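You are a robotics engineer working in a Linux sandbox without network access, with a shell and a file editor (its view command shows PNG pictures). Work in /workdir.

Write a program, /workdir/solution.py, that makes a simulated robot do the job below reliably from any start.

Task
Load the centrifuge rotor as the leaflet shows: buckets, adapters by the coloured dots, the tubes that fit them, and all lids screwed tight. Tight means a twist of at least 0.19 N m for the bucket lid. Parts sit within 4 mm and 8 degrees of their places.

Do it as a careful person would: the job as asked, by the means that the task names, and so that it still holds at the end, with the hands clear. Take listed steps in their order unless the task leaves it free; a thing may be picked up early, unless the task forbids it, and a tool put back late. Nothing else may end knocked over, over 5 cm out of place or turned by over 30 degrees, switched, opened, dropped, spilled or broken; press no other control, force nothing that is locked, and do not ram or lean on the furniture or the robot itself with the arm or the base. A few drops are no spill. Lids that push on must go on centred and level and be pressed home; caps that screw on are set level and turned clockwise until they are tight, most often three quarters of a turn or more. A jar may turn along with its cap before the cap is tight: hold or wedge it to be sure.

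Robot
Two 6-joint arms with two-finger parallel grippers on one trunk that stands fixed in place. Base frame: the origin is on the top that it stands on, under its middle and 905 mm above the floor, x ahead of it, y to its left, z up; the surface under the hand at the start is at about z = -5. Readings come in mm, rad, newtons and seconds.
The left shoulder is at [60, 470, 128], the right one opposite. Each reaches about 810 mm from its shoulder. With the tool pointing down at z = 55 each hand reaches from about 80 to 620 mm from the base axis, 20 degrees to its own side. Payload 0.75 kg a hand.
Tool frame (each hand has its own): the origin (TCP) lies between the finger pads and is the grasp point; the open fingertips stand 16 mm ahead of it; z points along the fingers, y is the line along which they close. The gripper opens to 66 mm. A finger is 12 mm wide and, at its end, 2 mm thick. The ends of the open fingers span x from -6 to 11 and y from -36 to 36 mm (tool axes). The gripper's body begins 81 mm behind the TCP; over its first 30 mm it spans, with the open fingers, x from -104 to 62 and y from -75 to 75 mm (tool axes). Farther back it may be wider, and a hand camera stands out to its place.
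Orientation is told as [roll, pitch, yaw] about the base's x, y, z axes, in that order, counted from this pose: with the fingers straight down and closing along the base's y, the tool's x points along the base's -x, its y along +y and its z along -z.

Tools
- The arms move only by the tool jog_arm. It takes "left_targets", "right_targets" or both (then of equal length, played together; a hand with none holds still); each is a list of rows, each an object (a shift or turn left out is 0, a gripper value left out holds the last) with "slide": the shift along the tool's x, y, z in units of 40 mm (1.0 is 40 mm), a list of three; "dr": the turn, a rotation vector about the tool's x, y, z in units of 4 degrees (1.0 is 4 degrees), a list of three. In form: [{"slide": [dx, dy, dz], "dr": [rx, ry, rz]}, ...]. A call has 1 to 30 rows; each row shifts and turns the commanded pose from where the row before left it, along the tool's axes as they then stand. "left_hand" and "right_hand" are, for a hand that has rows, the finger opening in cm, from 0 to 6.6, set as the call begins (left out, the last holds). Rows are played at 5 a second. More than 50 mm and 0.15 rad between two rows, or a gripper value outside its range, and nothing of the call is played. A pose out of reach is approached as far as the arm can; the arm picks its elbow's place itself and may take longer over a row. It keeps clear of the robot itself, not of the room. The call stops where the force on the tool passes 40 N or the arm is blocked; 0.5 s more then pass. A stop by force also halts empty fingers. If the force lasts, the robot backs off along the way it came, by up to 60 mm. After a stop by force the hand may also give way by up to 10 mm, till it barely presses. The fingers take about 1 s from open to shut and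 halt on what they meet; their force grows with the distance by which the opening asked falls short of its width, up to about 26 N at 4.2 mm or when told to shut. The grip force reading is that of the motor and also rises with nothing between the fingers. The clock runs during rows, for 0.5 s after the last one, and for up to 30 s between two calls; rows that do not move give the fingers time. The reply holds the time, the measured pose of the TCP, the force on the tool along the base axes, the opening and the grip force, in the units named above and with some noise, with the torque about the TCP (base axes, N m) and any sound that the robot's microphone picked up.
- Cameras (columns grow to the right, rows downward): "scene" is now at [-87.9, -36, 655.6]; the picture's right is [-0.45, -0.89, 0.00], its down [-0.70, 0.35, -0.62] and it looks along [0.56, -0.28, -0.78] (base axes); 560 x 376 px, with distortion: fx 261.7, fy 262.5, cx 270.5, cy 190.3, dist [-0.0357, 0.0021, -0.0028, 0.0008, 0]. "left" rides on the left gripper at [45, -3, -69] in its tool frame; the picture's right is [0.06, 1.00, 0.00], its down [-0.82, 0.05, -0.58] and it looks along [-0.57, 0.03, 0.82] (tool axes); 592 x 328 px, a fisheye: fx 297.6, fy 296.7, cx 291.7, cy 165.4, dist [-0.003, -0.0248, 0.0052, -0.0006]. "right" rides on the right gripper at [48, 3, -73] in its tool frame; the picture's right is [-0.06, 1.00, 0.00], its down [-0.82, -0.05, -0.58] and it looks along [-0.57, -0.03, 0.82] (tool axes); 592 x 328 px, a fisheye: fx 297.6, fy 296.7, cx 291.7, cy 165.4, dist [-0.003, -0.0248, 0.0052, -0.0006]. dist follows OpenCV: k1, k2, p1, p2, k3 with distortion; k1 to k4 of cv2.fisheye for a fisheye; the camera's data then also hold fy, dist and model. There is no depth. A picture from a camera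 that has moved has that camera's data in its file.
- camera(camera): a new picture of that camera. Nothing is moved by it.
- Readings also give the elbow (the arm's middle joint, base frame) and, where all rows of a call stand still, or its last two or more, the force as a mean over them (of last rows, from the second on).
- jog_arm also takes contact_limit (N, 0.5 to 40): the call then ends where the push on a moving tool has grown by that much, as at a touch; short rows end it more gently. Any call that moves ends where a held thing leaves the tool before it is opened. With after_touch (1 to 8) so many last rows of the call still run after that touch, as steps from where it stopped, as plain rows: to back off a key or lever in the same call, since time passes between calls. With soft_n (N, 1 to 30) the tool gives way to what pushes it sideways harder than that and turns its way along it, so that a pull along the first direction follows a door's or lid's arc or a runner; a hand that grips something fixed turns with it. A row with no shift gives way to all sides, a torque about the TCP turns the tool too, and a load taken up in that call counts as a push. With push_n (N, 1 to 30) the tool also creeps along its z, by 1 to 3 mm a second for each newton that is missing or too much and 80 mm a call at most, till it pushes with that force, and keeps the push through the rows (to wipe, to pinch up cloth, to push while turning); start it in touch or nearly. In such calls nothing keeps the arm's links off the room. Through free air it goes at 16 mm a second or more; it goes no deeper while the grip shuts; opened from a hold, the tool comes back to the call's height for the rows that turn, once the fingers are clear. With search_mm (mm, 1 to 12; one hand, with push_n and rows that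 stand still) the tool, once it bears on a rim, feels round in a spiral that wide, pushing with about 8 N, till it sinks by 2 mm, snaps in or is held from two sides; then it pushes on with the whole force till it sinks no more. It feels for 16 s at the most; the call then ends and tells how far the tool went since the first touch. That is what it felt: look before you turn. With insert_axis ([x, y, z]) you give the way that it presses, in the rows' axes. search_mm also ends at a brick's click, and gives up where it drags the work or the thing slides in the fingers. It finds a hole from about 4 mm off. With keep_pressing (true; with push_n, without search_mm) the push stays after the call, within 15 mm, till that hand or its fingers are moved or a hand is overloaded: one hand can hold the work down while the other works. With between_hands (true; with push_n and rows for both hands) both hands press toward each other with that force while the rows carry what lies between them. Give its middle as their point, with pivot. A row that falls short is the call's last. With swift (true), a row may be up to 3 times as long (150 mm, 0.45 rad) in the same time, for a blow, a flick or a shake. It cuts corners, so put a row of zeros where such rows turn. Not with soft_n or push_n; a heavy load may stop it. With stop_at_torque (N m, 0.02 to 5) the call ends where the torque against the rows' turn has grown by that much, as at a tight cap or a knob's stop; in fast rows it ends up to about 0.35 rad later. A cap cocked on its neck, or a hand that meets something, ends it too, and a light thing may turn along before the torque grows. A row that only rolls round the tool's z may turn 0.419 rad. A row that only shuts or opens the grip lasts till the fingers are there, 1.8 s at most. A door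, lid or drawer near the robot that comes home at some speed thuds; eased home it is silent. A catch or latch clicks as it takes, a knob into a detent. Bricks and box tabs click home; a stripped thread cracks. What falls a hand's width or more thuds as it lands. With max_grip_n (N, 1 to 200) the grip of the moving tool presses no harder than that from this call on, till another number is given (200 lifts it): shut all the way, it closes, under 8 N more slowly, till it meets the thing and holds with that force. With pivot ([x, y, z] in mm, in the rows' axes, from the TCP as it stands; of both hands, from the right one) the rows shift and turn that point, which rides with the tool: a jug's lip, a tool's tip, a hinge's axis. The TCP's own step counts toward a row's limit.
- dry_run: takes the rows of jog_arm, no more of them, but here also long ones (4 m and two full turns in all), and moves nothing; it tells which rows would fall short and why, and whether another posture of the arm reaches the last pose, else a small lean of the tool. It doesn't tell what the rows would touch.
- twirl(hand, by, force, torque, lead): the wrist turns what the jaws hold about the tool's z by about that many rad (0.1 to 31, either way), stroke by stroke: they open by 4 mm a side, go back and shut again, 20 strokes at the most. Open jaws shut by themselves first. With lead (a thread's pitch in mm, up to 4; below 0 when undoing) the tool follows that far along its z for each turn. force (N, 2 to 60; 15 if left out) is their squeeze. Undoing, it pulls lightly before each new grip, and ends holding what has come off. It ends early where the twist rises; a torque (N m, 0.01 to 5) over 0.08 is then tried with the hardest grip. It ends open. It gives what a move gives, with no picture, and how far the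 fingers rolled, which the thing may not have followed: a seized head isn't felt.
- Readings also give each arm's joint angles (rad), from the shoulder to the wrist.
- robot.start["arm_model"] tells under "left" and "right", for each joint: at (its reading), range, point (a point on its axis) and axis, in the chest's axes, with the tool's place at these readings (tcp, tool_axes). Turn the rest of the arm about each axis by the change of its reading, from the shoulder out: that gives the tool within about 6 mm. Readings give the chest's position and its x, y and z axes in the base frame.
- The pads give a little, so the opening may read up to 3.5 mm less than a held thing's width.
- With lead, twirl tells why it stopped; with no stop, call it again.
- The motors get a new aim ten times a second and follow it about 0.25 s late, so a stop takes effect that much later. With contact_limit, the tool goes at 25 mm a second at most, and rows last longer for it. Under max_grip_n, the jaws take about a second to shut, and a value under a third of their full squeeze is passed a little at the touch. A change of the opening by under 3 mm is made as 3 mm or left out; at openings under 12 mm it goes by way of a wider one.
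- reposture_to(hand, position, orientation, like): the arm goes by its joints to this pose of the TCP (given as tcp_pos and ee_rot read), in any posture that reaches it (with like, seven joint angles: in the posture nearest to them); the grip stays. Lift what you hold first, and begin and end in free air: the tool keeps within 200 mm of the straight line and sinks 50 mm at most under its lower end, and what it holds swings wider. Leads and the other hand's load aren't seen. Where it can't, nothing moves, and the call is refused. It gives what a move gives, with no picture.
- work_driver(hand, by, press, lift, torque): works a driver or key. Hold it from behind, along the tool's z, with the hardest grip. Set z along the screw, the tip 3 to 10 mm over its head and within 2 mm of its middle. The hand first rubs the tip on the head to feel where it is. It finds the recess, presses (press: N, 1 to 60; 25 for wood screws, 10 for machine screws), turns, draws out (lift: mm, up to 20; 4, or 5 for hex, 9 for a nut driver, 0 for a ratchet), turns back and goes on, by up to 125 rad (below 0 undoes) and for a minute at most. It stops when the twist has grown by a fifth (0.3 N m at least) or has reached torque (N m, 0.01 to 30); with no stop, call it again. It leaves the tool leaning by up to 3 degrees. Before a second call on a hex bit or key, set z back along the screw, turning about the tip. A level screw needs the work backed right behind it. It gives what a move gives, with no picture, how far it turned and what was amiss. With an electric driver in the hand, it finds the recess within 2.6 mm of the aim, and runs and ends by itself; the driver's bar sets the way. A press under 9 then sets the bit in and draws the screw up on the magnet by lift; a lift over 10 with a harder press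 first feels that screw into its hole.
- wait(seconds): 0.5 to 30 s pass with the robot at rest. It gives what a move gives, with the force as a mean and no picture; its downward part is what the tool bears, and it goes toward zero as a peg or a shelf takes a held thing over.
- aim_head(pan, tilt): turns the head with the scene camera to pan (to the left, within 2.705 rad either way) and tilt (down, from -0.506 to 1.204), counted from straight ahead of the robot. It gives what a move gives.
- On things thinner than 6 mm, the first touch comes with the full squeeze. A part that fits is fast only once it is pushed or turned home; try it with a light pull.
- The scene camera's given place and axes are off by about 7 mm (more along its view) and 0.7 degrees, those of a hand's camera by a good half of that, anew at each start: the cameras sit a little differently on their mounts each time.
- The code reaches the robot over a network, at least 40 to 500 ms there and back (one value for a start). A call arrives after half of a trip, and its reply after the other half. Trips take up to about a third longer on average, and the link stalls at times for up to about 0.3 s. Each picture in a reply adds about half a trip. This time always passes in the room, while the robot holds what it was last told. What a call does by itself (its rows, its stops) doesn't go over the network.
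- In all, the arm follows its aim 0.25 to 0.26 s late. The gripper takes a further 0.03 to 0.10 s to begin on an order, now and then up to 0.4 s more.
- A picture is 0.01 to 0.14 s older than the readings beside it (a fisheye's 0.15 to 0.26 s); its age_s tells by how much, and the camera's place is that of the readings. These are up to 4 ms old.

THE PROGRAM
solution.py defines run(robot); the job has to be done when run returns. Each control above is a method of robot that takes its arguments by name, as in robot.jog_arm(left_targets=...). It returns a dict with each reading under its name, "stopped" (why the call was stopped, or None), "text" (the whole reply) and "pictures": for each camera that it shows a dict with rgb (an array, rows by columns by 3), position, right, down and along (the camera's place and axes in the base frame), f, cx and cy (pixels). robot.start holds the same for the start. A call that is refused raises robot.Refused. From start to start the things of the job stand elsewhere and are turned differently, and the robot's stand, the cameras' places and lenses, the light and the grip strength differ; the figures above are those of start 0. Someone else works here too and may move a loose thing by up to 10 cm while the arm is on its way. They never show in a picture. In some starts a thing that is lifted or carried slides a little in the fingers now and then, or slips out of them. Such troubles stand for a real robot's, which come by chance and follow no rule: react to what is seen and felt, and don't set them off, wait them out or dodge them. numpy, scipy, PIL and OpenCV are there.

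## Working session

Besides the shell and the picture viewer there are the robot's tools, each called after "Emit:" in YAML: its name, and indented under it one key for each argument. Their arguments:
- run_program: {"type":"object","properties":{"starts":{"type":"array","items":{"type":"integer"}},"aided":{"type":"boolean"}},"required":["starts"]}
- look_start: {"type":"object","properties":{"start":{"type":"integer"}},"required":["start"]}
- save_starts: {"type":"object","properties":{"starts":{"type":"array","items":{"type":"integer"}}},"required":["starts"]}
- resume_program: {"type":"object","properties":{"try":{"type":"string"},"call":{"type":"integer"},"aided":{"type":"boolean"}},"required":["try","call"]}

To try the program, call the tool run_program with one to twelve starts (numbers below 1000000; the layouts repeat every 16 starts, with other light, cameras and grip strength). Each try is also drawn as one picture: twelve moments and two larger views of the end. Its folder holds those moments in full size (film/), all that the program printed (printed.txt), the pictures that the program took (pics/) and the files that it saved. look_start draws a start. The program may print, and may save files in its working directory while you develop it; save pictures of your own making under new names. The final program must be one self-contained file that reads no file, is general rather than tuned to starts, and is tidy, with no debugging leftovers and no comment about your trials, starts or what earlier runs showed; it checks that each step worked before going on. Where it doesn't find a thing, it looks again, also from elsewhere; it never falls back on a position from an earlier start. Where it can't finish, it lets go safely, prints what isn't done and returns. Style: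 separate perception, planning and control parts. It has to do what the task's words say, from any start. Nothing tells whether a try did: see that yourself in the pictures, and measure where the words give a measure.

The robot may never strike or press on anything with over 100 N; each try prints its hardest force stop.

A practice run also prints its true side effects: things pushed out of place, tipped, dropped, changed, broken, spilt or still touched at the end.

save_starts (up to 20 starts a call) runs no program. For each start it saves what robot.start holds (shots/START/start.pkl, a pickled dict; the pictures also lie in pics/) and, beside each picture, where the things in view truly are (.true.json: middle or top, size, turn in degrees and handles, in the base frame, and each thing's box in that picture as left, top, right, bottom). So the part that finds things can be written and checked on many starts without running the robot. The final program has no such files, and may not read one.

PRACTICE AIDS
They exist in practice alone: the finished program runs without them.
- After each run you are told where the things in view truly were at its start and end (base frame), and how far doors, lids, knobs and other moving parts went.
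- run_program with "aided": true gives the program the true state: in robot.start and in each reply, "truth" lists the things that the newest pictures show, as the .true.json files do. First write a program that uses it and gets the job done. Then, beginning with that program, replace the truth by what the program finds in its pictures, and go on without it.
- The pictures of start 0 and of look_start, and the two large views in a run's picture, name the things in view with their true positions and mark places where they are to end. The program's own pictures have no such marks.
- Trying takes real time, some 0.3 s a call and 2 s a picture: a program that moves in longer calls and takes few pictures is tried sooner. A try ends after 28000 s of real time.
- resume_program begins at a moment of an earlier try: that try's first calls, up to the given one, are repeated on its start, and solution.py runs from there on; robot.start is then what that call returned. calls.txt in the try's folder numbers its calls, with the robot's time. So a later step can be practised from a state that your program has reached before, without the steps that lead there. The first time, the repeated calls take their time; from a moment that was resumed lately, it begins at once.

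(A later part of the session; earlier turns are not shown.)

View /workdir/tmp/a.png

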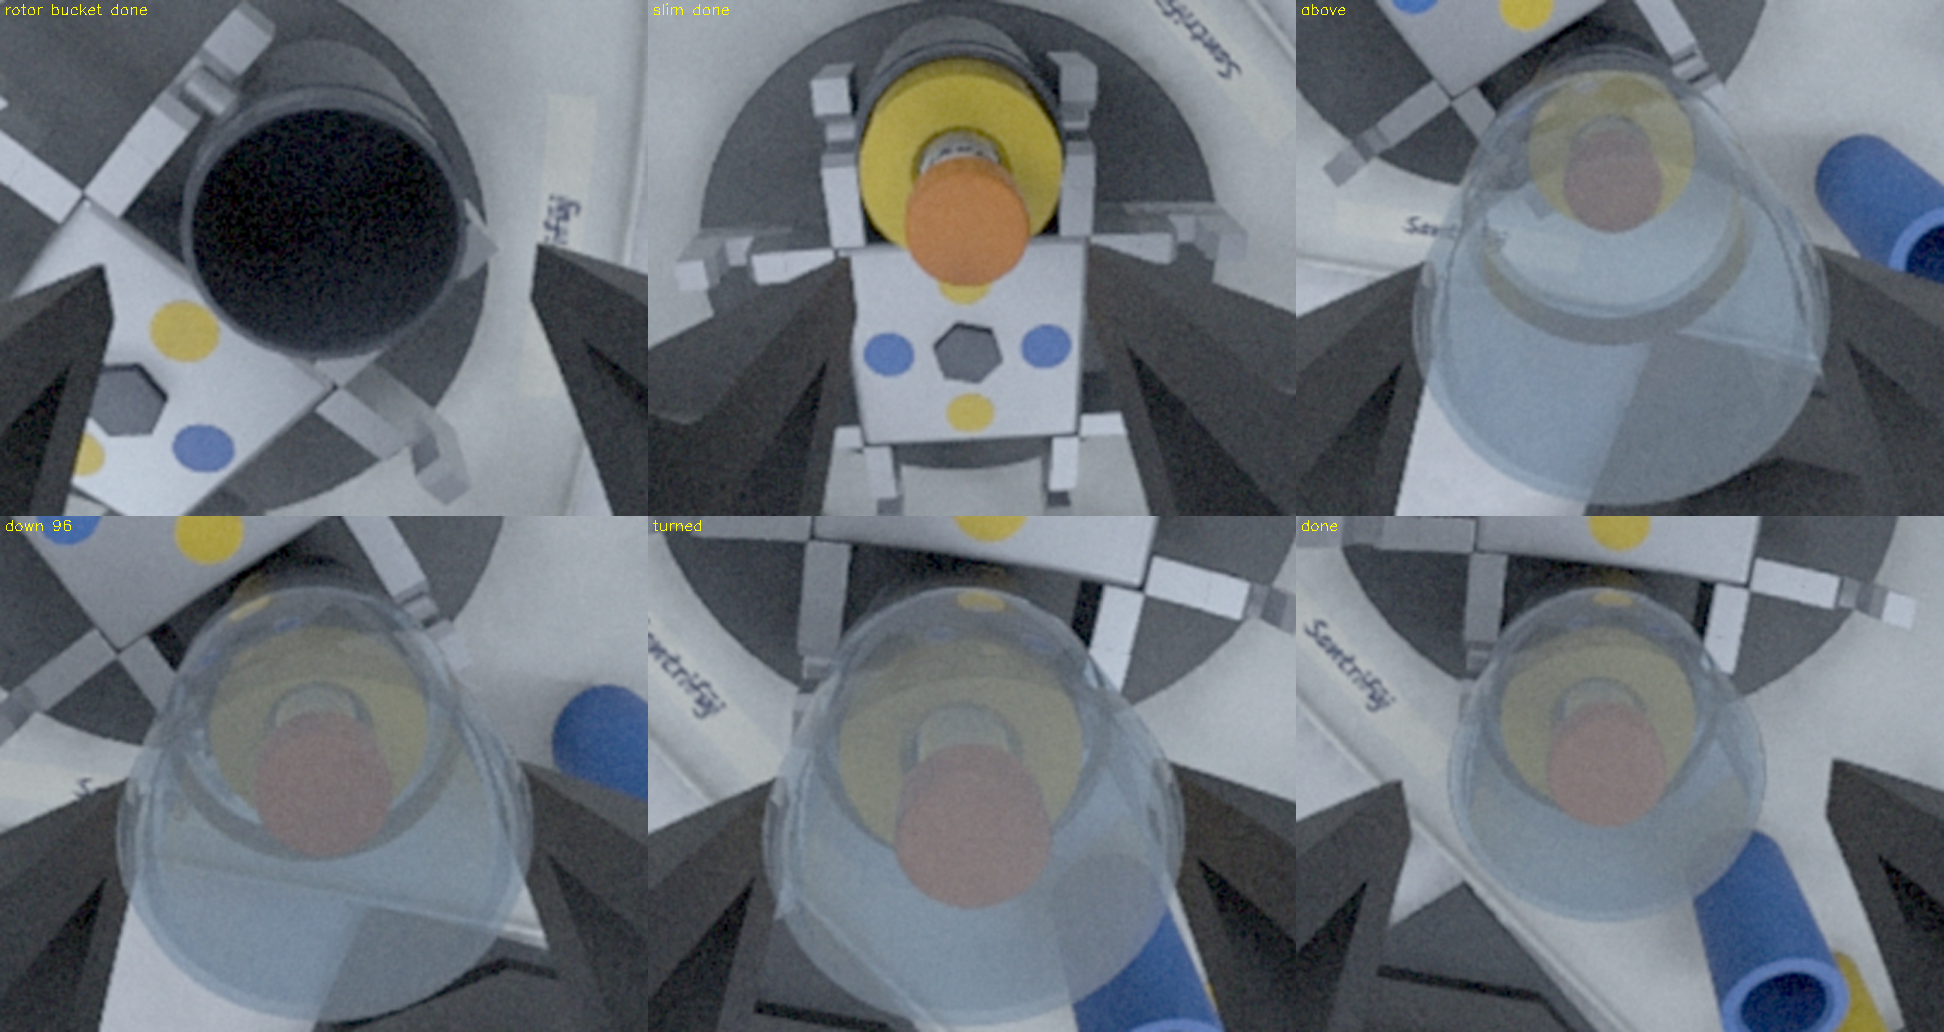

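```bash
cd /workdir && ls -la . dev runs tmp | head -150
```

```text
.:
total 48
drwxr-xr-x  8 agent agent 4096 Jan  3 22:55 .
drwxr-xr-x 22 root  root  4096 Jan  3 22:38 ..
drwxr-xr-x  2 agent agent 4096 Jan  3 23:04 dev
drwxr-xr-x  2 agent agent 4096 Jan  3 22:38 pics
drwxr-xr-x 10 agent agent 4096 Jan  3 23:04 runs
drwxr-xr-x 17 agent agent 4096 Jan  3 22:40 shots
-rw-r--r--  1 agent agent 8382 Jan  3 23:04 solution.py
drwxr-xr-x  3 agent agent 4096 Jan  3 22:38 start0
drwxr-xr-x  2 agent agent 4096 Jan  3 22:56 tmp

dev:
total 84
drwxr-xr-x 2 agent agent 4096 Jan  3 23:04 .
drwxr-xr-x 8 agent agent 4096 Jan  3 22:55 ..
-rw-r--r-- 1 agent agent 1665 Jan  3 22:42 base0.py
-rw-r--r-- 1 agent agent 3203 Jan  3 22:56 ctl0.py
-rw-r--r-- 1 agent agent 1260 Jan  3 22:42 e1.py
-rw-r--r-- 1 agent agent 2871 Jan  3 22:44 e2.py
-rw-r--r-- 1 agent agent 2139 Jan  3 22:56 e3.py
-rw-r--r-- 1 agent agent 1251 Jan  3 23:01 e4.py
-rw-r--r-- 1 agent agent 1001 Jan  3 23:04 e5.py
-rw-r--r-- 1 agent agent 3647 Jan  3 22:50 fitfing.py
-rw-r--r-- 1 agent agent 1376 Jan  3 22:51 fitgeo.py
-rw-r--r-- 1 agent agent 2832 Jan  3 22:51 fitgeo2.py
-rw-r--r-- 1 agent agent 1092 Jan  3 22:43 kin0.py
-rw-r--r-- 1 agent agent 2211 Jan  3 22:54 kinfit.py
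-rw-r--r-- 1 agent agent 1887 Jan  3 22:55 kinfit2.py
-rw-r--r-- 1 agent agent  316 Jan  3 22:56 mk0.py
-rw-r--r-- 1 agent agent  838 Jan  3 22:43 mont.py
-rw-r--r-- 1 agent agent 1243 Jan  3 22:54 slot.py
-rw-r--r-- 1 agent agent 3334 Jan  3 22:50 v0.py
-rw-r--r-- 1 agent agent 6014 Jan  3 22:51 v1.py

runs:
total 40
drwxr-xr-x 10 agent agent 4096 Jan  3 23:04 .
drwxr-xr-x  8 agent agent 4096 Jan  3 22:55 ..
drwxr-xr-x  3 agent agent 4096 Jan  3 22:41 002_start1
drwxr-xr-x  4 agent agent 4096 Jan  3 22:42 003_start0
drwxr-xr-x  4 agent agent 4096 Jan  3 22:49 004_start0
drwxr-xr-x  4 agent agent 4096 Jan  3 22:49 004_start6
drwxr-xr-x  4 agent agent 4096 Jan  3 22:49 004_start8
drwxr-xr-x  4 agent agent 4096 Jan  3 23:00 005_start0
drwxr-xr-x  4 agent agent 4096 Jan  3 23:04 006_start0
drwxr-xr-x  4 agent agent 4096 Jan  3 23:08 007_start0

tmp:
total 186240
drwxr-xr-x 2 agent agent      4096 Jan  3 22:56 .
drwxr-xr-x 8 agent agent      4096 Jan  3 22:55 ..
-rw-r--r-- 1 agent agent   2388362 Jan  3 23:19 a.png
-rw-r--r-- 1 agent agent   2349103 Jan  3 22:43 b.png
-rw-r--r-- 1 agent agent       439 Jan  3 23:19 c.py
-rw-r--r-- 1 agent agent     10418 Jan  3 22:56 cal.pkl
-rw-r--r-- 1 agent agent 177527553 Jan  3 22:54 geo.pkl
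-rw-r--r-- 1 agent agent      5113 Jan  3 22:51 mounts.pkl
-rw-r--r-- 1 agent agent   2163243 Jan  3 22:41 sc0.png
-rw-r--r-- 1 agent agent   2301967 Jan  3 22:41 sc1.png
-rw-r--r-- 1 agent agent   2246910 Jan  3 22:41 sc2.png
-rw-r--r-- 1 agent agent   1673529 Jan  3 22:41 sc3.png
-rw-r--r-- 1 agent agent       733 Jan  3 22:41 tab.py
```

```bash
cd /workdir/dev && cat base0.py kin0.py ctl0.py mk0.py mont.py
```

```text
import numpy as np, pickle, time, os
from scipy.spatial.transform import Rotation as Rot
np.set_printoptions(precision=3,suppress=True,linewidth=200)
DOWN=np.diag([-1.,1.,-1.])
def rot_of(rpy): return Rot.from_euler('xyz',rpy).as_matrix()@DOWN
class Dev:
    def __init__(s,robot):
        s.robot=robot; s.r=robot.start; s.log=[]; s.state=dict(robot.start)
    def call(s,name,tag='',**k):
        t=time.time()
        r=getattr(s.robot,name)(**k); s.r=r; s.state.update(r)
        s.log.append(dict(name=name,tag=tag,args=k,reply=r,wall=time.time()-t)); return r
    def pose(s,h): return np.array(s.state[h+'_tcp_pos'],float),rot_of(s.state[h+'_ee_rot'])
    def rows(s,p0,R0,p1,R1,step=30,ang=0.12):
        rv=Rot.from_matrix(R0.T@R1).as_rotvec(); n=int(max(1,np.ceil(np.linalg.norm(p1-p0)/step),np.ceil(np.linalg.norm(rv)/ang)))
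        out=[];R=R0
        for i in range(n):
            out.append(dict(slide=list(R.T@(p1-p0)/n/40),dr=list(np.degrees(rv)/n/4))); R=R@Rot.from_rotvec(rv/n).as_matrix()
        return out
    def move(s,h,p,rpy,step=30,**k):
        p0,R0=s.pose(h); rows=s.rows(p0,R0,np.array(p,float),rot_of(rpy) if np.size(rpy)==3 else rpy,step)
        for i in range(0,len(rows),30): r=s.call('jog_arm',**{h+'_targets':rows[i:i+30]},**k)
        print('move',h,np.array(p),np.array(rpy) if np.size(rpy)==3 else '','->',r[h+'_tcp_pos'],r[h+'_ee_rot'],r[h+'_wrist_force'],r['stopped'],r['time'],list(r.get('pictures',{})),'%.2f'%s.log[-1]['wall'])
        return r
    def cam(s,c,tag=''):
        r=s.call('camera',tag=tag,camera=c); return r
    def save(s):
        pickle.dump(dict(start=s.robot.start,log=s.log),open('log.pkl','wb'))
def rx(a): c,s=np.cos(a),np.sin(a); return np.array([[1,0,0],[0,c,-s],[0,s,c]])
def ry(a): c,s=np.cos(a),np.sin(a); return np.array([[c,0,s],[0,1,0],[-s,0,c]])
def rz(a): c,s=np.cos(a),np.sin(a); return np.array([[c,-s,0],[s,c,0],[0,0,1]])
FL=np.array([[0,0,1],[0,1,0],[-1,0,0.]])
def sh(h): return np.array([60,470 if h=='left' else -470,128.])
def qread(h,j):
    s=-1 if h=='left' else 1
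    return np.array([s*j[0],j[1],j[3],s*j[4],j[5],s*j[6]])
def fk(h,q,L=199.7):
    R2=rz(q[0])@ry(q[1]); e=sh(h)+R2@[59.55,0,300]; R3=R2@ry(q[2]-np.pi/2); w=e+R3@[300,0,0]
    R=R3@rx(q[3])@ry(q[4])@rx(q[5])@FL
    return w+R[:,2]*L,R
def ik(h,p,R,L=199.7):
    w=p-R[:,2]*L-sh(h); a=np.arctan2(w[1],w[0]); r=np.hypot(w[0],w[1]); d=np.hypot(r,w[2]); U=np.hypot(59.55,300); b=np.arctan2(59.55,300)
    c=(d*d-U*U-300**2)/(2*U*300)
    if abs(c)>1: return None
    el=np.arccos(c); q2=np.arctan2(r,w[2])-np.arctan2(300*np.sin(el),U+300*np.cos(el))-b; q3=el+b
    M=(rz(a)@ry(q2+q3-np.pi/2)).T@R@FL.T
    return np.array([a,q2,q3,np.arctan2(M[1,0],-M[2,0]),np.arccos(M[0,0]),np.arctan2(M[0,1],M[0,2])])
import cv2
def pose(R=np.eye(3),t=(0,0,0)):
    T=np.eye(4);T[:3,:3]=R;T[:3,3]=t;return T
def inv(T): return pose(T[:3,:3].T,-T[:3,:3].T@T[:3,3])
def app(T,P): return np.asarray(P,float)@T[:3,:3].T+T[:3,3]
def turn(v): return cv2.Rodrigues(np.asarray(v,float))[0]
def nudge(v): return pose(turn(v[3:]),v[:3])
def diff(A,B): return np.r_[A[:3,3]-B[:3,3],Rot.from_matrix(A[:3,:3]@B[:3,:3].T).as_rotvec()]
BAND=np.array([3.3,16.5,9.5,3.5,5.3,4.2])*1e-3
class Arm:
    def __init__(s,d,h,cal):
        s.d=d;s.h=h;s.off=np.array(cal[0]);S=pose(t=sh(h));s.B=S@nudge(np.array(cal[1]))@inv(S);s.lag=np.zeros(6)
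    @property
    def q(s): return ik(s.h,*s.d.pose(s.h))
    def tool(s,q=None):
        p,R=fk(s.h,(s.q if q is None else q)+s.off);return s.B@pose(R,p)
    def solve(s,T):
        T=inv(s.B)@T;return ik(s.h,T[:3,3],T[:3,:3])-s.off
    def line(s,q0,q1,step):
        A,B=s.tool(q0),s.tool(q1);n=int(max(1,np.ceil(np.linalg.norm(A[:3,3]-B[:3,3])/step),np.ceil((abs(q1[5]-q0[5]-q1[0]+q0[0])+np.linalg.norm(A[:3,2]-B[:3,2]))/.1)));out=[]
        for u in np.arange(1,n+1)/n:
            z=A[:3,2]*(1-u)+B[:3,2]*u;z/=np.linalg.norm(z);y=np.cross(z,[1,0,0]);y/=np.linalg.norm(y);q=s.solve(pose(np.array([np.cross(y,z),y,z]).T,A[:3,3]*(1-u)+B[:3,3]*u));q[5]=q0[5]*(1-u)+q1[5]*u;out.append(q)
        return out
    def play(s,qs,still=2,free=True,**k):
        q0=s.q;prev=q0.copy();lag=s.lag.copy();c=[q0+lag]
        for q in qs:
            mv=abs(q-prev)>7e-4;lag=np.where(mv,np.sign(q-prev)*BAND,lag);prev=np.where(mv,q,prev);c.append(prev+lag)
        rows=[]
        for a,b in zip(c,c[1:]):
            (p,R),(p2,R2)=fk(s.h,a),fk(s.h,b);rows.append(dict(slide=list(R.T@(p2-p)/40),dr=list(np.degrees(Rot.from_matrix(R.T@R2).as_rotvec())/4)))
        rows+=[{}]*still
        for i in range(0,len(rows),30):
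            r=s.d.call('jog_arm',**{s.h+'_targets':rows[i:i+30]},**k)
            if r['stopped']: print('STOPPED',r['stopped']);s.lag=lag*0;return r
        s.lag=c[-1]-s.q;s.d.log[-1]['ctl']=(q0,qs[-1],s.q,s.lag.copy())
        if free: s.lag=np.clip(s.lag,-BAND,BAND);s.lag=np.where(abs(s.q-q0)>2e-3,(s.lag+lag)/2,s.lag)
        return r
    def go(s,T,step=30,fix=0,tag='',**k):
        q=s.solve(T);out=''
        for i in range(fix+1):
            r=s.play(s.line(s.q,q,step),**k);e=diff(s.tool(),T);out+=' %s'%e[:3].round(1)
            if np.linalg.norm(e[:2])<.6 and abs(e[2])<1 and np.linalg.norm(e[3:])<.008: break
        if tag: print(tag,out,np.degrees(e[3:]).round(1),'F',r[s.h+'_wrist_force'],r[s.h+'_wrist_torque'],*[(k,v) for k,v in r.items() if 'sound' in k or 'hear' in k])
        return r
    def grip(s,w,n=1,**k):
        r=s.d.call('jog_arm',**{s.h+'_targets':[{}]*n,s.h+'_hand':w/10},**k);print('grip',w,r[s.h+'_grip_width'],r[s.h+'_grasp_force'],r['stopped']);return r
def top(p,yaw,tilt=0): return pose(rz(yaw)@ry(-tilt)@DOWN,p)
def tr(d,name,p):
    t=min([t for t in d.state['truth'] if name in t['name']],key=lambda t:np.linalg.norm(np.array(t['centre'][:2])-p[:2]));print('    truth',t['centre'],t['yaw'],t['tilt'],t['foot_top_z'],{k:v for k,v in t.items() if k not in('centre','yaw','tilt','foot_top_z','name','size')} or '','ref',np.round(p,1));return t
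import pickle,sys
c=pickle.load(open('tmp/cal.pkl','rb'));s=int(sys.argv[1])
src=''.join(open(f'dev/{f}.py').read() for f in('base0','kin0','ctl0'))
src+='CAL=%r\nROTOR=%r\n'%({h:[x.tolist() for x in c[s,h]] for h in('left','right')},c[s][-1][1].tolist())
open('solution.py','w').write(src+open(sys.argv[2]).read())
import sys,numpy as np,cv2
def mont(ims,out,cols=2,scale=1.5,gamma=0.7,labels=None):
    o=[]
    for i,a in enumerate(ims):
        if isinstance(a,str): lab=a.split('/')[-1]; a=cv2.imread(a)[...,::-1]
        else: lab=str(i)
        if labels: lab=str(labels[i])
        a=(255*(a/255.)**gamma).astype(np.uint8)
        a=cv2.resize(a,None,fx=scale,fy=scale,interpolation=cv2.INTER_CUBIC if scale>=1 else cv2.INTER_AREA)
        cv2.putText(a,lab,(4,14),0,0.5,(255,255,0),1); o.append(a)
    H=max(a.shape[0] for a in o);W=max(a.shape[1] for a in o)
    M=np.zeros((H*((len(o)+cols-1)//cols),W*cols,3),np.uint8)
    for i,a in enumerate(o): M[i//cols*H:i//cols*H+a.shape[0],i%cols*W:i%cols*W+a.shape[1]]=a
    cv2.imwrite(out,M[...,::-1])
if __name__=='__main__':
    mont(sys.argv[4:],sys.argv[1],int(sys.argv[2]),float(sys.argv[3]))
```

```bash
cd /workdir/dev && cat v0.py v1.py fitfing.py
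```

```text
import numpy as np, cv2, pickle, sys, time
from scipy.spatial.transform import Rotation as Rot
from scipy.optimize import least_squares
from base0 import rot_of, DOWN
exec(open('/workdir/dev/kin0.py').read())
from mont import mont
np.set_printoptions(precision=3,suppress=True,linewidth=220)
def pose(R=np.eye(3),t=(0,0,0)):
    T=np.eye(4);T[:3,:3]=R;T[:3,3]=t;return T
def inv(T): return pose(T[:3,:3].T,-T[:3,:3].T@T[:3,3])
def app(T,P): return np.asarray(P,float)@T[:3,:3].T+T[:3,3]
def turn(v): return cv2.Rodrigues(np.asarray(v,float))[0]
def nudge(v): return pose(turn(v[3:]),v[:3])
class Lens:
    def __init__(s,p):
        s.f=np.array([p['f'],p.get('fy',p['f'])]);s.c=np.array([p['cx'],p['cy']]);s.k=np.array(p['dist']);s.fish=p['model']=='fisheye'
    def project(s,P):
        k=s.k
        if s.fish:
            r=np.hypot(P[...,0],P[...,1])+1e-9;th=np.arctan2(r,P[...,2]);t2=np.minimum(th*th,2.2)
            uv=P[...,:2]*(th*(1+t2*(k[0]+t2*(k[1]+t2*(k[2]+t2*k[3]))))/r)[...,None]
        else:
            z=np.maximum(P[...,2],1);x,y=P[...,0]/z,P[...,1]/z;r2=np.minimum(x*x+y*y,4);g=1+r2*(k[0]+r2*(k[1]+r2*k[4]))
            uv=np.stack([x*g+2*k[2]*x*y+k[3]*(r2+2*x*x),y*g+k[2]*(r2+2*y*y)+2*k[3]*x*y],-1)
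        return uv*s.f+s.c
    def rays(s,px):
        px=np.asarray(px,float);uv=(px-s.c)/s.f
        for _ in range(12):
            if s.fish:
                th=np.linalg.norm(uv,axis=-1,keepdims=True)+1e-9;d=np.concatenate([uv/th*np.sin(th),np.cos(th)],-1)
            else: d=np.concatenate([uv,np.ones(uv.shape[:-1]+(1,))],-1)
            uv=uv+(px-s.project(d*100))/s.f
        return d/np.linalg.norm(d,axis=-1,keepdims=True)
def campose(p):
    R=np.array([p['right'],p['down'],p['along']]).T;u,_,v=np.linalg.svd(R);return pose(u@v,p['position'])
def sample(img,px):
    sh_=px.shape[:-1];m=px.reshape(-1,sh_[-1],2).astype(np.float32)
    return cv2.remap(img,m,None,cv2.INTER_LINEAR,borderMode=cv2.BORDER_REPLICATE).reshape(sh_+img.shape[2:])
def find_edges(img,px,n,reach,cue):
    """cue: (N,3) signed colour direction, zero rows = any"""
    st=np.arange(-reach-1,reach+1.01,0.5);t=np.stack([-n[:,1],n[:,0]],1)
    pr=sum(sample(img,px[:,None]+n[:,None]*st[None,:,None]+t[:,None]*a) for a in(-1.5,-.5,.5,1.5))/4
    g=(pr[:,3:]-pr[:,:-3])/1.5;sm=(st[3:]+st[:-3])/2
    s=np.where(cue.any(1)[:,None],np.einsum('nkc,nc->nk',g,cue),np.linalg.norm(g,axis=2))
    pk=(s[:,1:-1]>=s[:,:-2])&(s[:,1:-1]>s[:,2:])&(s[:,1:-1]>0)
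    sc=np.where(pk,s[:,1:-1]*np.exp(-.5*(sm[1:-1]/(0.7*reach))**2),0);j=sc.argmax(1)+1;i=np.arange(len(px))
    a,b,c=s[i,j-1],s[i,j],s[i,j+1]
    return sm[j]+0.25*np.clip((a-c)/np.minimum(a-2*b+c,-1e-9),-1,1),np.where(sc.max(1)>0,b,0)
GREY=np.ones(3)/3**.5
MOUNT={'left':pose(np.array([[.06,.998,0],[-.8168,.0491,-.5747],[-.574,.0345,.818]]).T,[47.3,-2.45,-72.4]),'right':pose(np.array([[-.06,.998,0],[-.8168,-.0491,-.5747],[-.574,-.0345,.818]]).T,[46.8,2.4,-73.6])}
for T in MOUNT.values(): u,_,v=np.linalg.svd(T[:3,:3]);T[:3,:3]=u@v
def draw(rgb,sets,scale=2,gamma=.6):
    a=cv2.resize((255*(rgb/255.)**gamma).astype(np.uint8),None,fx=scale,fy=scale,interpolation=cv2.INTER_CUBIC)
    for px,col in sets:
        for p in px:
            if np.all(np.abs(p)<2000): cv2.circle(a,tuple(np.round(((p+.5)*scale-.5)*16).astype(int).tolist()),14,col,-1,cv2.LINE_AA,4)
    return a
from v0 import *
def unit(v): v=np.asarray(v,float);return v/np.linalg.norm(v,axis=-1,keepdims=True)
YEL=unit([1,.6,-1.6]);BLU=unit([-1,-.3,1.3]);ORA=unit([1.3,-.3,-1]);ANY=np.zeros(3)
G0=dict(aR=21.5,aH=90,bl=15.2,ye=9,wR=17,sR=11,wC=12,sC=12,tH=115,bR=25.5,bN=25,bI=22.5,bH=78,pZ=47,aZ=2,aB=21.5,bZ=1,bB=25.5,pR=3.5,pL=36,lR=28.5,lT=28,lH=62,lB=10,dR=100,dH=8,hub=37,hZ=62,dot=25,dr=7.5,fi=33,fo=41,fZ=58,fE=88,fP=71,fT=64)
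def ring(z,r,cue,n=48,c=(0,0)):
    a=np.arange(n)*2*np.pi/n;cs,sn=np.cos(a),np.sin(a)
    return np.stack([c[0]+r*cs,c[1]+r*sn,z+0*a],1),np.stack([-sn,cs,0*a],1),np.stack([-cs,-sn,0*a],1),np.tile(cue,(n,1))
def seg(a,b,inw,cue,n):
    a=np.array(a,float);b=np.array(b,float);u=(np.arange(n)[:,None]+.5)/n
    return a+u*(b-a),np.tile(unit(b-a),(n,1)),np.tile(inw,(n,1)).astype(float),np.tile(cue,(n,1))
def sides(z0,z1,r,eye,cue,n=14):
    d=max(np.hypot(eye[0],eye[1]),r+.01);a=np.arctan2(eye[1],eye[0]);o=[]
    for s in(1,-1):
        b=a+s*np.arccos(r/d);e=np.array([np.cos(b),np.sin(b),0]);o.append(seg(e*r+[0,0,z0],e*r+[0,0,z1],-e,cue,n))
    return o
def moved(T,cs): return [(app(T,P),t@T[:3,:3].T,i@T[:3,:3].T,c) for P,t,i,c in cs]
def curves(kind,eye,G):
    g=type('g',(),G)
    if kind in('blue','yellow'):
        c=BLU if kind=='blue' else YEL
        o=[ring(g.aH,g.aR,ANY),ring(g.aH,g.bl if kind=='blue' else g.ye,-GREY,32),ring(g.aZ,g.aB,ANY)]+sides(2,88,g.aR,eye,ANY)
    elif kind in('wide','slim'):
        r,h=(g.wR,g.wC) if kind=='wide' else (g.sR,g.sC)
        o=[ring(g.tH,r,ANY,32),ring(g.tH-h,r,ANY,32)]
    elif kind=='bucket':
        o=[ring(g.bH,g.bN,ANY),ring(g.bH,g.bI,-GREY),ring(g.bZ,g.bB,-GREY)]+sides(3,48,g.bR,eye,-GREY)
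        for s in(1,-1):
            T=pose(rx(s*np.pi/2),[0,0,g.pZ]);o+=moved(T,sides(28,35,g.pR,app(inv(T),eye),ANY,4)+[ring(g.pL,g.pR,ANY,10)])
    elif kind=='lid':
        o=[ring(g.lH,g.lT,ANY),ring(0,g.lR,-GREY),ring(g.lB,g.lR,GREY)]+sides(14,60,g.lT,eye,ANY)
    elif kind=='rotor':
        o=[ring(g.dH,g.dR,ANY,120),ring(0,g.dR,-GREY,120)]
        for k in range(4):
            q=[ring(g.hZ+.3,g.dr,ANY,20,(g.dot,0)),seg([g.hub,-24,g.hZ],[g.hub,24,g.hZ],[-1,0,0],GREY,12)]
            for s in(1,-1):
                q+=[seg([41,s*g.fi,g.fZ],[56,s*g.fi,g.fZ],[0,s,0],GREY,5),seg([41,s*g.fo,g.fZ],[56,s*g.fo,g.fZ],[0,-s,0],GREY,5)]
            o+=moved(pose(rz(k*np.pi/2)),q)
    return [np.vstack(x) for x in zip(*o)]
def solids(kind,G):
    g=type('g',(),G)
    return dict(blue=[(6,g.aH,g.aR)],yellow=[(6,g.aH,g.aR)],wide=[(g.tH-g.wC,g.tH,g.wR),(0,105,14)],slim=[(g.tH-g.sC,g.tH,g.sR),(0,105,8)],bucket=[(4,66,g.bR),(66,g.bH,g.bN)],lid=[(0,g.lB,g.lR),(0,g.lH,g.lT)],
      rotor=[(0,g.dH,g.dR),(30,g.hZ,-g.hub,g.hub,-g.hub,g.hub)]+[b for s in(1,-1) for lo,hi in [sorted((s*g.fi,s*g.fo))] for z,a,e in((g.fZ,-g.fE,g.fE),(g.fT,62,g.fE),(g.fT,-g.fE,-62)) for b in((35,z,a,e,lo,hi),(35,z,lo,hi,a,e))])[kind]
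def hidden(P,eye,sol,m=-.15):
    d=eye-P;d=np.where(np.abs(d)<1e-9,1e-9,d);out=np.zeros(len(P),bool)
    def slab(k,a,b):
        u,v=(a-m-P[:,k])/d[:,k],(b+m-P[:,k])/d[:,k];return np.minimum(u,v),np.maximum(u,v)
    for s in sol:
        lo,hi=slab(2,s[0],s[1])
        if len(s)==3:
            A=(d[:,:2]**2).sum(1);B=(d[:,:2]*P[:,:2]).sum(1);D=np.sqrt(np.maximum(B*B-A*((P[:,:2]**2).sum(1)-(s[2]+m)**2),0));sp=[((-B-D)/A,(-B+D)/A)]
        else: sp=[slab(0,s[2],s[3]),slab(1,s[4],s[5])]
        for a,b in sp: lo=np.maximum(lo,a);hi=np.minimum(hi,b)
        out|=np.maximum(lo,0)<np.minimum(hi,1)
    return out
def finger_mask(lens,M,w,shape):
    m=np.zeros(shape,np.uint8);I=inv(M)
    poly=np.array([[-34,8.8,-70],[-2.2,0,16],[7.6,0,16],[7.6,2,16],[14.74,17.7,-20],[19,22,-22],[20,40,-22],[22,48,-32],[30,60,-70]]);u=np.linspace(0,1,8)[:,None]
    P=np.vstack([a+u*(b-a) for a,b in zip(poly,np.roll(poly,-1,0))])
    for s in(1,-1): cv2.fillPoly(m,[np.round(lens.project(app(I,(P+[0,w/2,0])*[1,s,1]))).astype(np.int32)],1)
    m=cv2.dilate(m,np.ones((7,7),np.uint8));yy,xx=np.indices(shape);m[np.hypot(xx-lens.c[0],yy-lens.c[1])>295]=1
    return m
def visible(V,bodies,G):
    """list per body: idx, px, normal(inward), cue"""
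    out=[];T=V['T'];I=inv(T);lens=V['lens'];H,W=V['img'].shape[:2]
    for b in bodies:
        P,t,inw,cue=curves(b['kind'],app(inv(b['T']),T[:3,3]),G);C=I@b['T'];Pc=app(C,P);px=lens.project(Pc)
        ok=(Pc[:,2]>5)&(px[:,0]>3)&(px[:,0]<W-4)&(px[:,1]>3)&(px[:,1]<H-4);i=np.nonzero(ok)[0]
        if V.get('mask') is not None: i=i[V['mask'][px[i,1].astype(int),px[i,0].astype(int)]==0]
        for o in bodies:
            if len(i): J=inv(o['T']);i=i[~hidden(app(J@b['T'],P[i]),app(J,T[:3,3]),solids(o['kind'],G),-.1 if o is b else 2)]
        tt=lens.project(app(C,P[i]+.1*t[i]))-px[i];n=unit(np.stack([-tt[:,1],tt[:,0]],1));n*=np.sign(((lens.project(app(C,P[i]+.1*inw[i]))-px[i])*n).sum(1))[:,None]
        out.append((i,px[i],n,cue[i],Pc[i]))
    return out
def coarse(V,bodies,G):
    vis=visible(V,bodies,G);Pc=np.vstack([v[4] for v in vis])[::2];n=np.vstack([v[2] for v in vis])[::2];cue=np.vstack([v[3] for v in vis])[::2]
    if len(Pc)<20: return
    im=np.sqrt(cv2.GaussianBlur(V['img'],(0,0),2.));a=np.radians(np.arange(-7,7.1,.7));grid=np.stack(np.meshgrid(a,a,np.radians(np.arange(-6,6.1,2))),-1).reshape(-1,3);R=Rot.from_rotvec(grid).as_matrix()
    px=V['lens'].project(Pc@R);g=sample(im,px+3*n)-sample(im,px-3*n);s=np.where(cue.any(1),(g*cue).sum(2),np.linalg.norm(g,axis=2))
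    V['T']=V['T']@pose(R[np.clip(s,0,3).mean(1).argmax()])
def measure(V,bodies,G,reach):
    V['e']=[]
    for k,(i,px,n,cue,Pc) in enumerate(visible(V,bodies,G)):
        if len(i)<3: continue
        o,s=find_edges(V['img'],px,n,reach,cue);w=np.clip((s-1.5)/6,0,1);ok=w>0
        V['e'].append((k,i[ok],(px+o[:,None]*n)[ok],n[ok],w[ok]))
def grad(lens,Pc,n):
    p=lens.project(Pc);return p,np.stack([((lens.project(Pc+e*.01)-p)*n).sum(1)/.01 for e in np.eye(3)],1)
def show(V,bodies,G,scale=1.6):
    return draw(V['rgb'],[(v[1],(255,0,0)) for v in visible(V,bodies,G)],scale)
from v0 import *
sets=[]
for s in (0,6,8):
    L=pickle.load(open(f'runs/004_start{s}/log.pkl','rb'))
    for h in('left','right'):
        sets.append(dict(s=s,h=h,v=[(e['reply']['pictures'][h],L['log'][i-1]['reply'][h+'_grip_width']) for i,e in enumerate(L['log']) if e['tag']=='fingers' and e['args']['camera']==h and L['log'][i-1]['reply'][h+'_grip_width']>5]))
for s in [1,2,3,4,5,7,10,11,12,13,14,15]:
    d=pickle.load(open(f'shots/{s}/start.pkl','rb'))
    for h in('left','right'): sets.append(dict(s=s,h=h,v=[(d['pictures'][h],d[h+'_grip_width'])]))
lens=Lens(sets[0]['v'][0][0])
M=MOUNT['right']
def tri(a,b,w):
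    ra,rb=(lens.rays(np.array([a,b])/1.6)@M[:3,:3].T)
    na,nb=ra/np.hypot(ra[0],ra[2]),rb/np.hypot(rb[0],rb[2]);k=w/(na[1]-nb[1]);return M[:3,3]+k*na,M[:3,3]+k*nb
print(tri((630,170),(313,188),66),tri((624,210),(322,228),66),tri((715,490),(250,523),69))
# params: A(x,z) B(x,z) dy0, C(x,dy) at z=-40, E dy at the tip, D(x,dy) at z=-20
g=np.array([6,15,-6,15,0,-11,1.5,1.5,12,18.])
def curves(g,w):
    A=np.array([g[0],g[4],g[1]]);B=np.array([g[2],g[4],g[3]]);C=np.array([g[5],g[6],-40]);E=np.array([g[0],g[7],g[1]]);D=np.array([g[8],g[9],-20])
    P=[];Tn=[];S=[]
    for sg in(1,-1):
        for a,b,u in((D,E,np.linspace(.15,.95,20)),(A,B,np.linspace(.2,.8,6)),(B,C,np.linspace(.05,.9,24))):
            P.append((a+u[:,None]*(b-a)+[0,w/2,0])*[1,sg,1]);Tn.append(np.tile((b-a)/np.linalg.norm(b-a)*[1,sg,1]*sg,(len(u),1)))
    return np.vstack(P),np.vstack(Tn)
def proj(P,Tn,Mt):
    I=inv(Mt);px=lens.project(app(I,P));t=lens.project(app(I,P+.1*Tn))-px;t/=np.linalg.norm(t,axis=1)[:,None];return px,np.stack([-t[:,1],t[:,0]],1)
def mnt(S,m): M=MOUNT[S['h']];return pose(turn(m[3:])@M[:3,:3],M[:3,3]+m[:3])
def coarse(S,g):
    grid=np.stack(np.meshgrid(*[np.arange(-9,9.1,.75)]*3),-1).reshape(-1,3);sc=0
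    for p,w in S['v']:
        im=np.log(cv2.GaussianBlur(p['rgb'].astype(np.float32).mean(2),(0,0),1.5)+10);P,Tn=curves(g,w);M=MOUNT[S['h']];_,n=proj(P,Tn,M)
        px=lens.project(app(inv(M),P[None]-grid[:,None]));sc=sc+np.clip(sample(im,px+2.5*n)-sample(im,px-2.5*n),0,.6).mean(1)
    return np.r_[grid[sc.argmax()],0,0,0]
for it in range(7):
    use=sets[:6] if it<3 else sets
    if it in(0,3):
        for S in use:S['m']=coarse(S,g)
    for S in use:
        S['e']=[]
        for p,w in S['v']:
            px,n=proj(*curves(g,w),mnt(S,S['m']));o,s=find_edges(cv2.GaussianBlur(p['rgb'].astype(np.float32),(0,0),.7),px,n,[20,8,4,6,3,2,2][it],np.tile(GREY,(len(px),1)))
            S['e'].append((px+o[:,None]*n,n,np.clip((s-6)/15,0,1)*(px[:,1]<322),w))
    def res(x):
        r=[];g=x[:10];cv={}
        for k,S in enumerate(use):
            m=x[10+6*k:16+6*k];I=inv(mnt(S,m))
            for q,n,wt,w in S['e']:
                if w not in cv: cv[w]=curves(g,w)[0]
                r.append(((lens.project(app(I,cv[w]))-q)*n).sum(1)*wt/.4)
            r.append(m/[3,3,3,.005,.005,.005]*.7)
        return np.concatenate(r)
    o=least_squares(res,np.r_[g,np.concatenate([S['m'] for S in use])],loss='soft_l1',x_scale='jac',max_nfev=12);g=o.x[:10]
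    for k,S in enumerate(use):S['m']=o.x[10+6*k:16+6*k]
    print(it,g,np.median(np.abs(o.fun))*.4)
for S in sets:print(S['s'],S['h'],S['m'][:3].round(1),np.degrees(S['m'][3:]).round(2))
for h in('left','right'):
    m=np.array([S['m'] for S in sets if S['h']==h]);print(h,m.mean(0),m.std(0))
pickle.dump({(S['s'],S['h']):mnt(S,S['m']) for S in sets},open('tmp/mounts.pkl','wb'))
mont([draw(S['v'][j][0]['rgb'],[(proj(*curves(g,S['v'][j][1]),mnt(S,S['m']))[0],(255,0,0))],1.5) for S,j in((sets[0],0),(sets[5],2),(sets[7],0),(sets[12],0))],'tmp/a.png',2,1,1)
```

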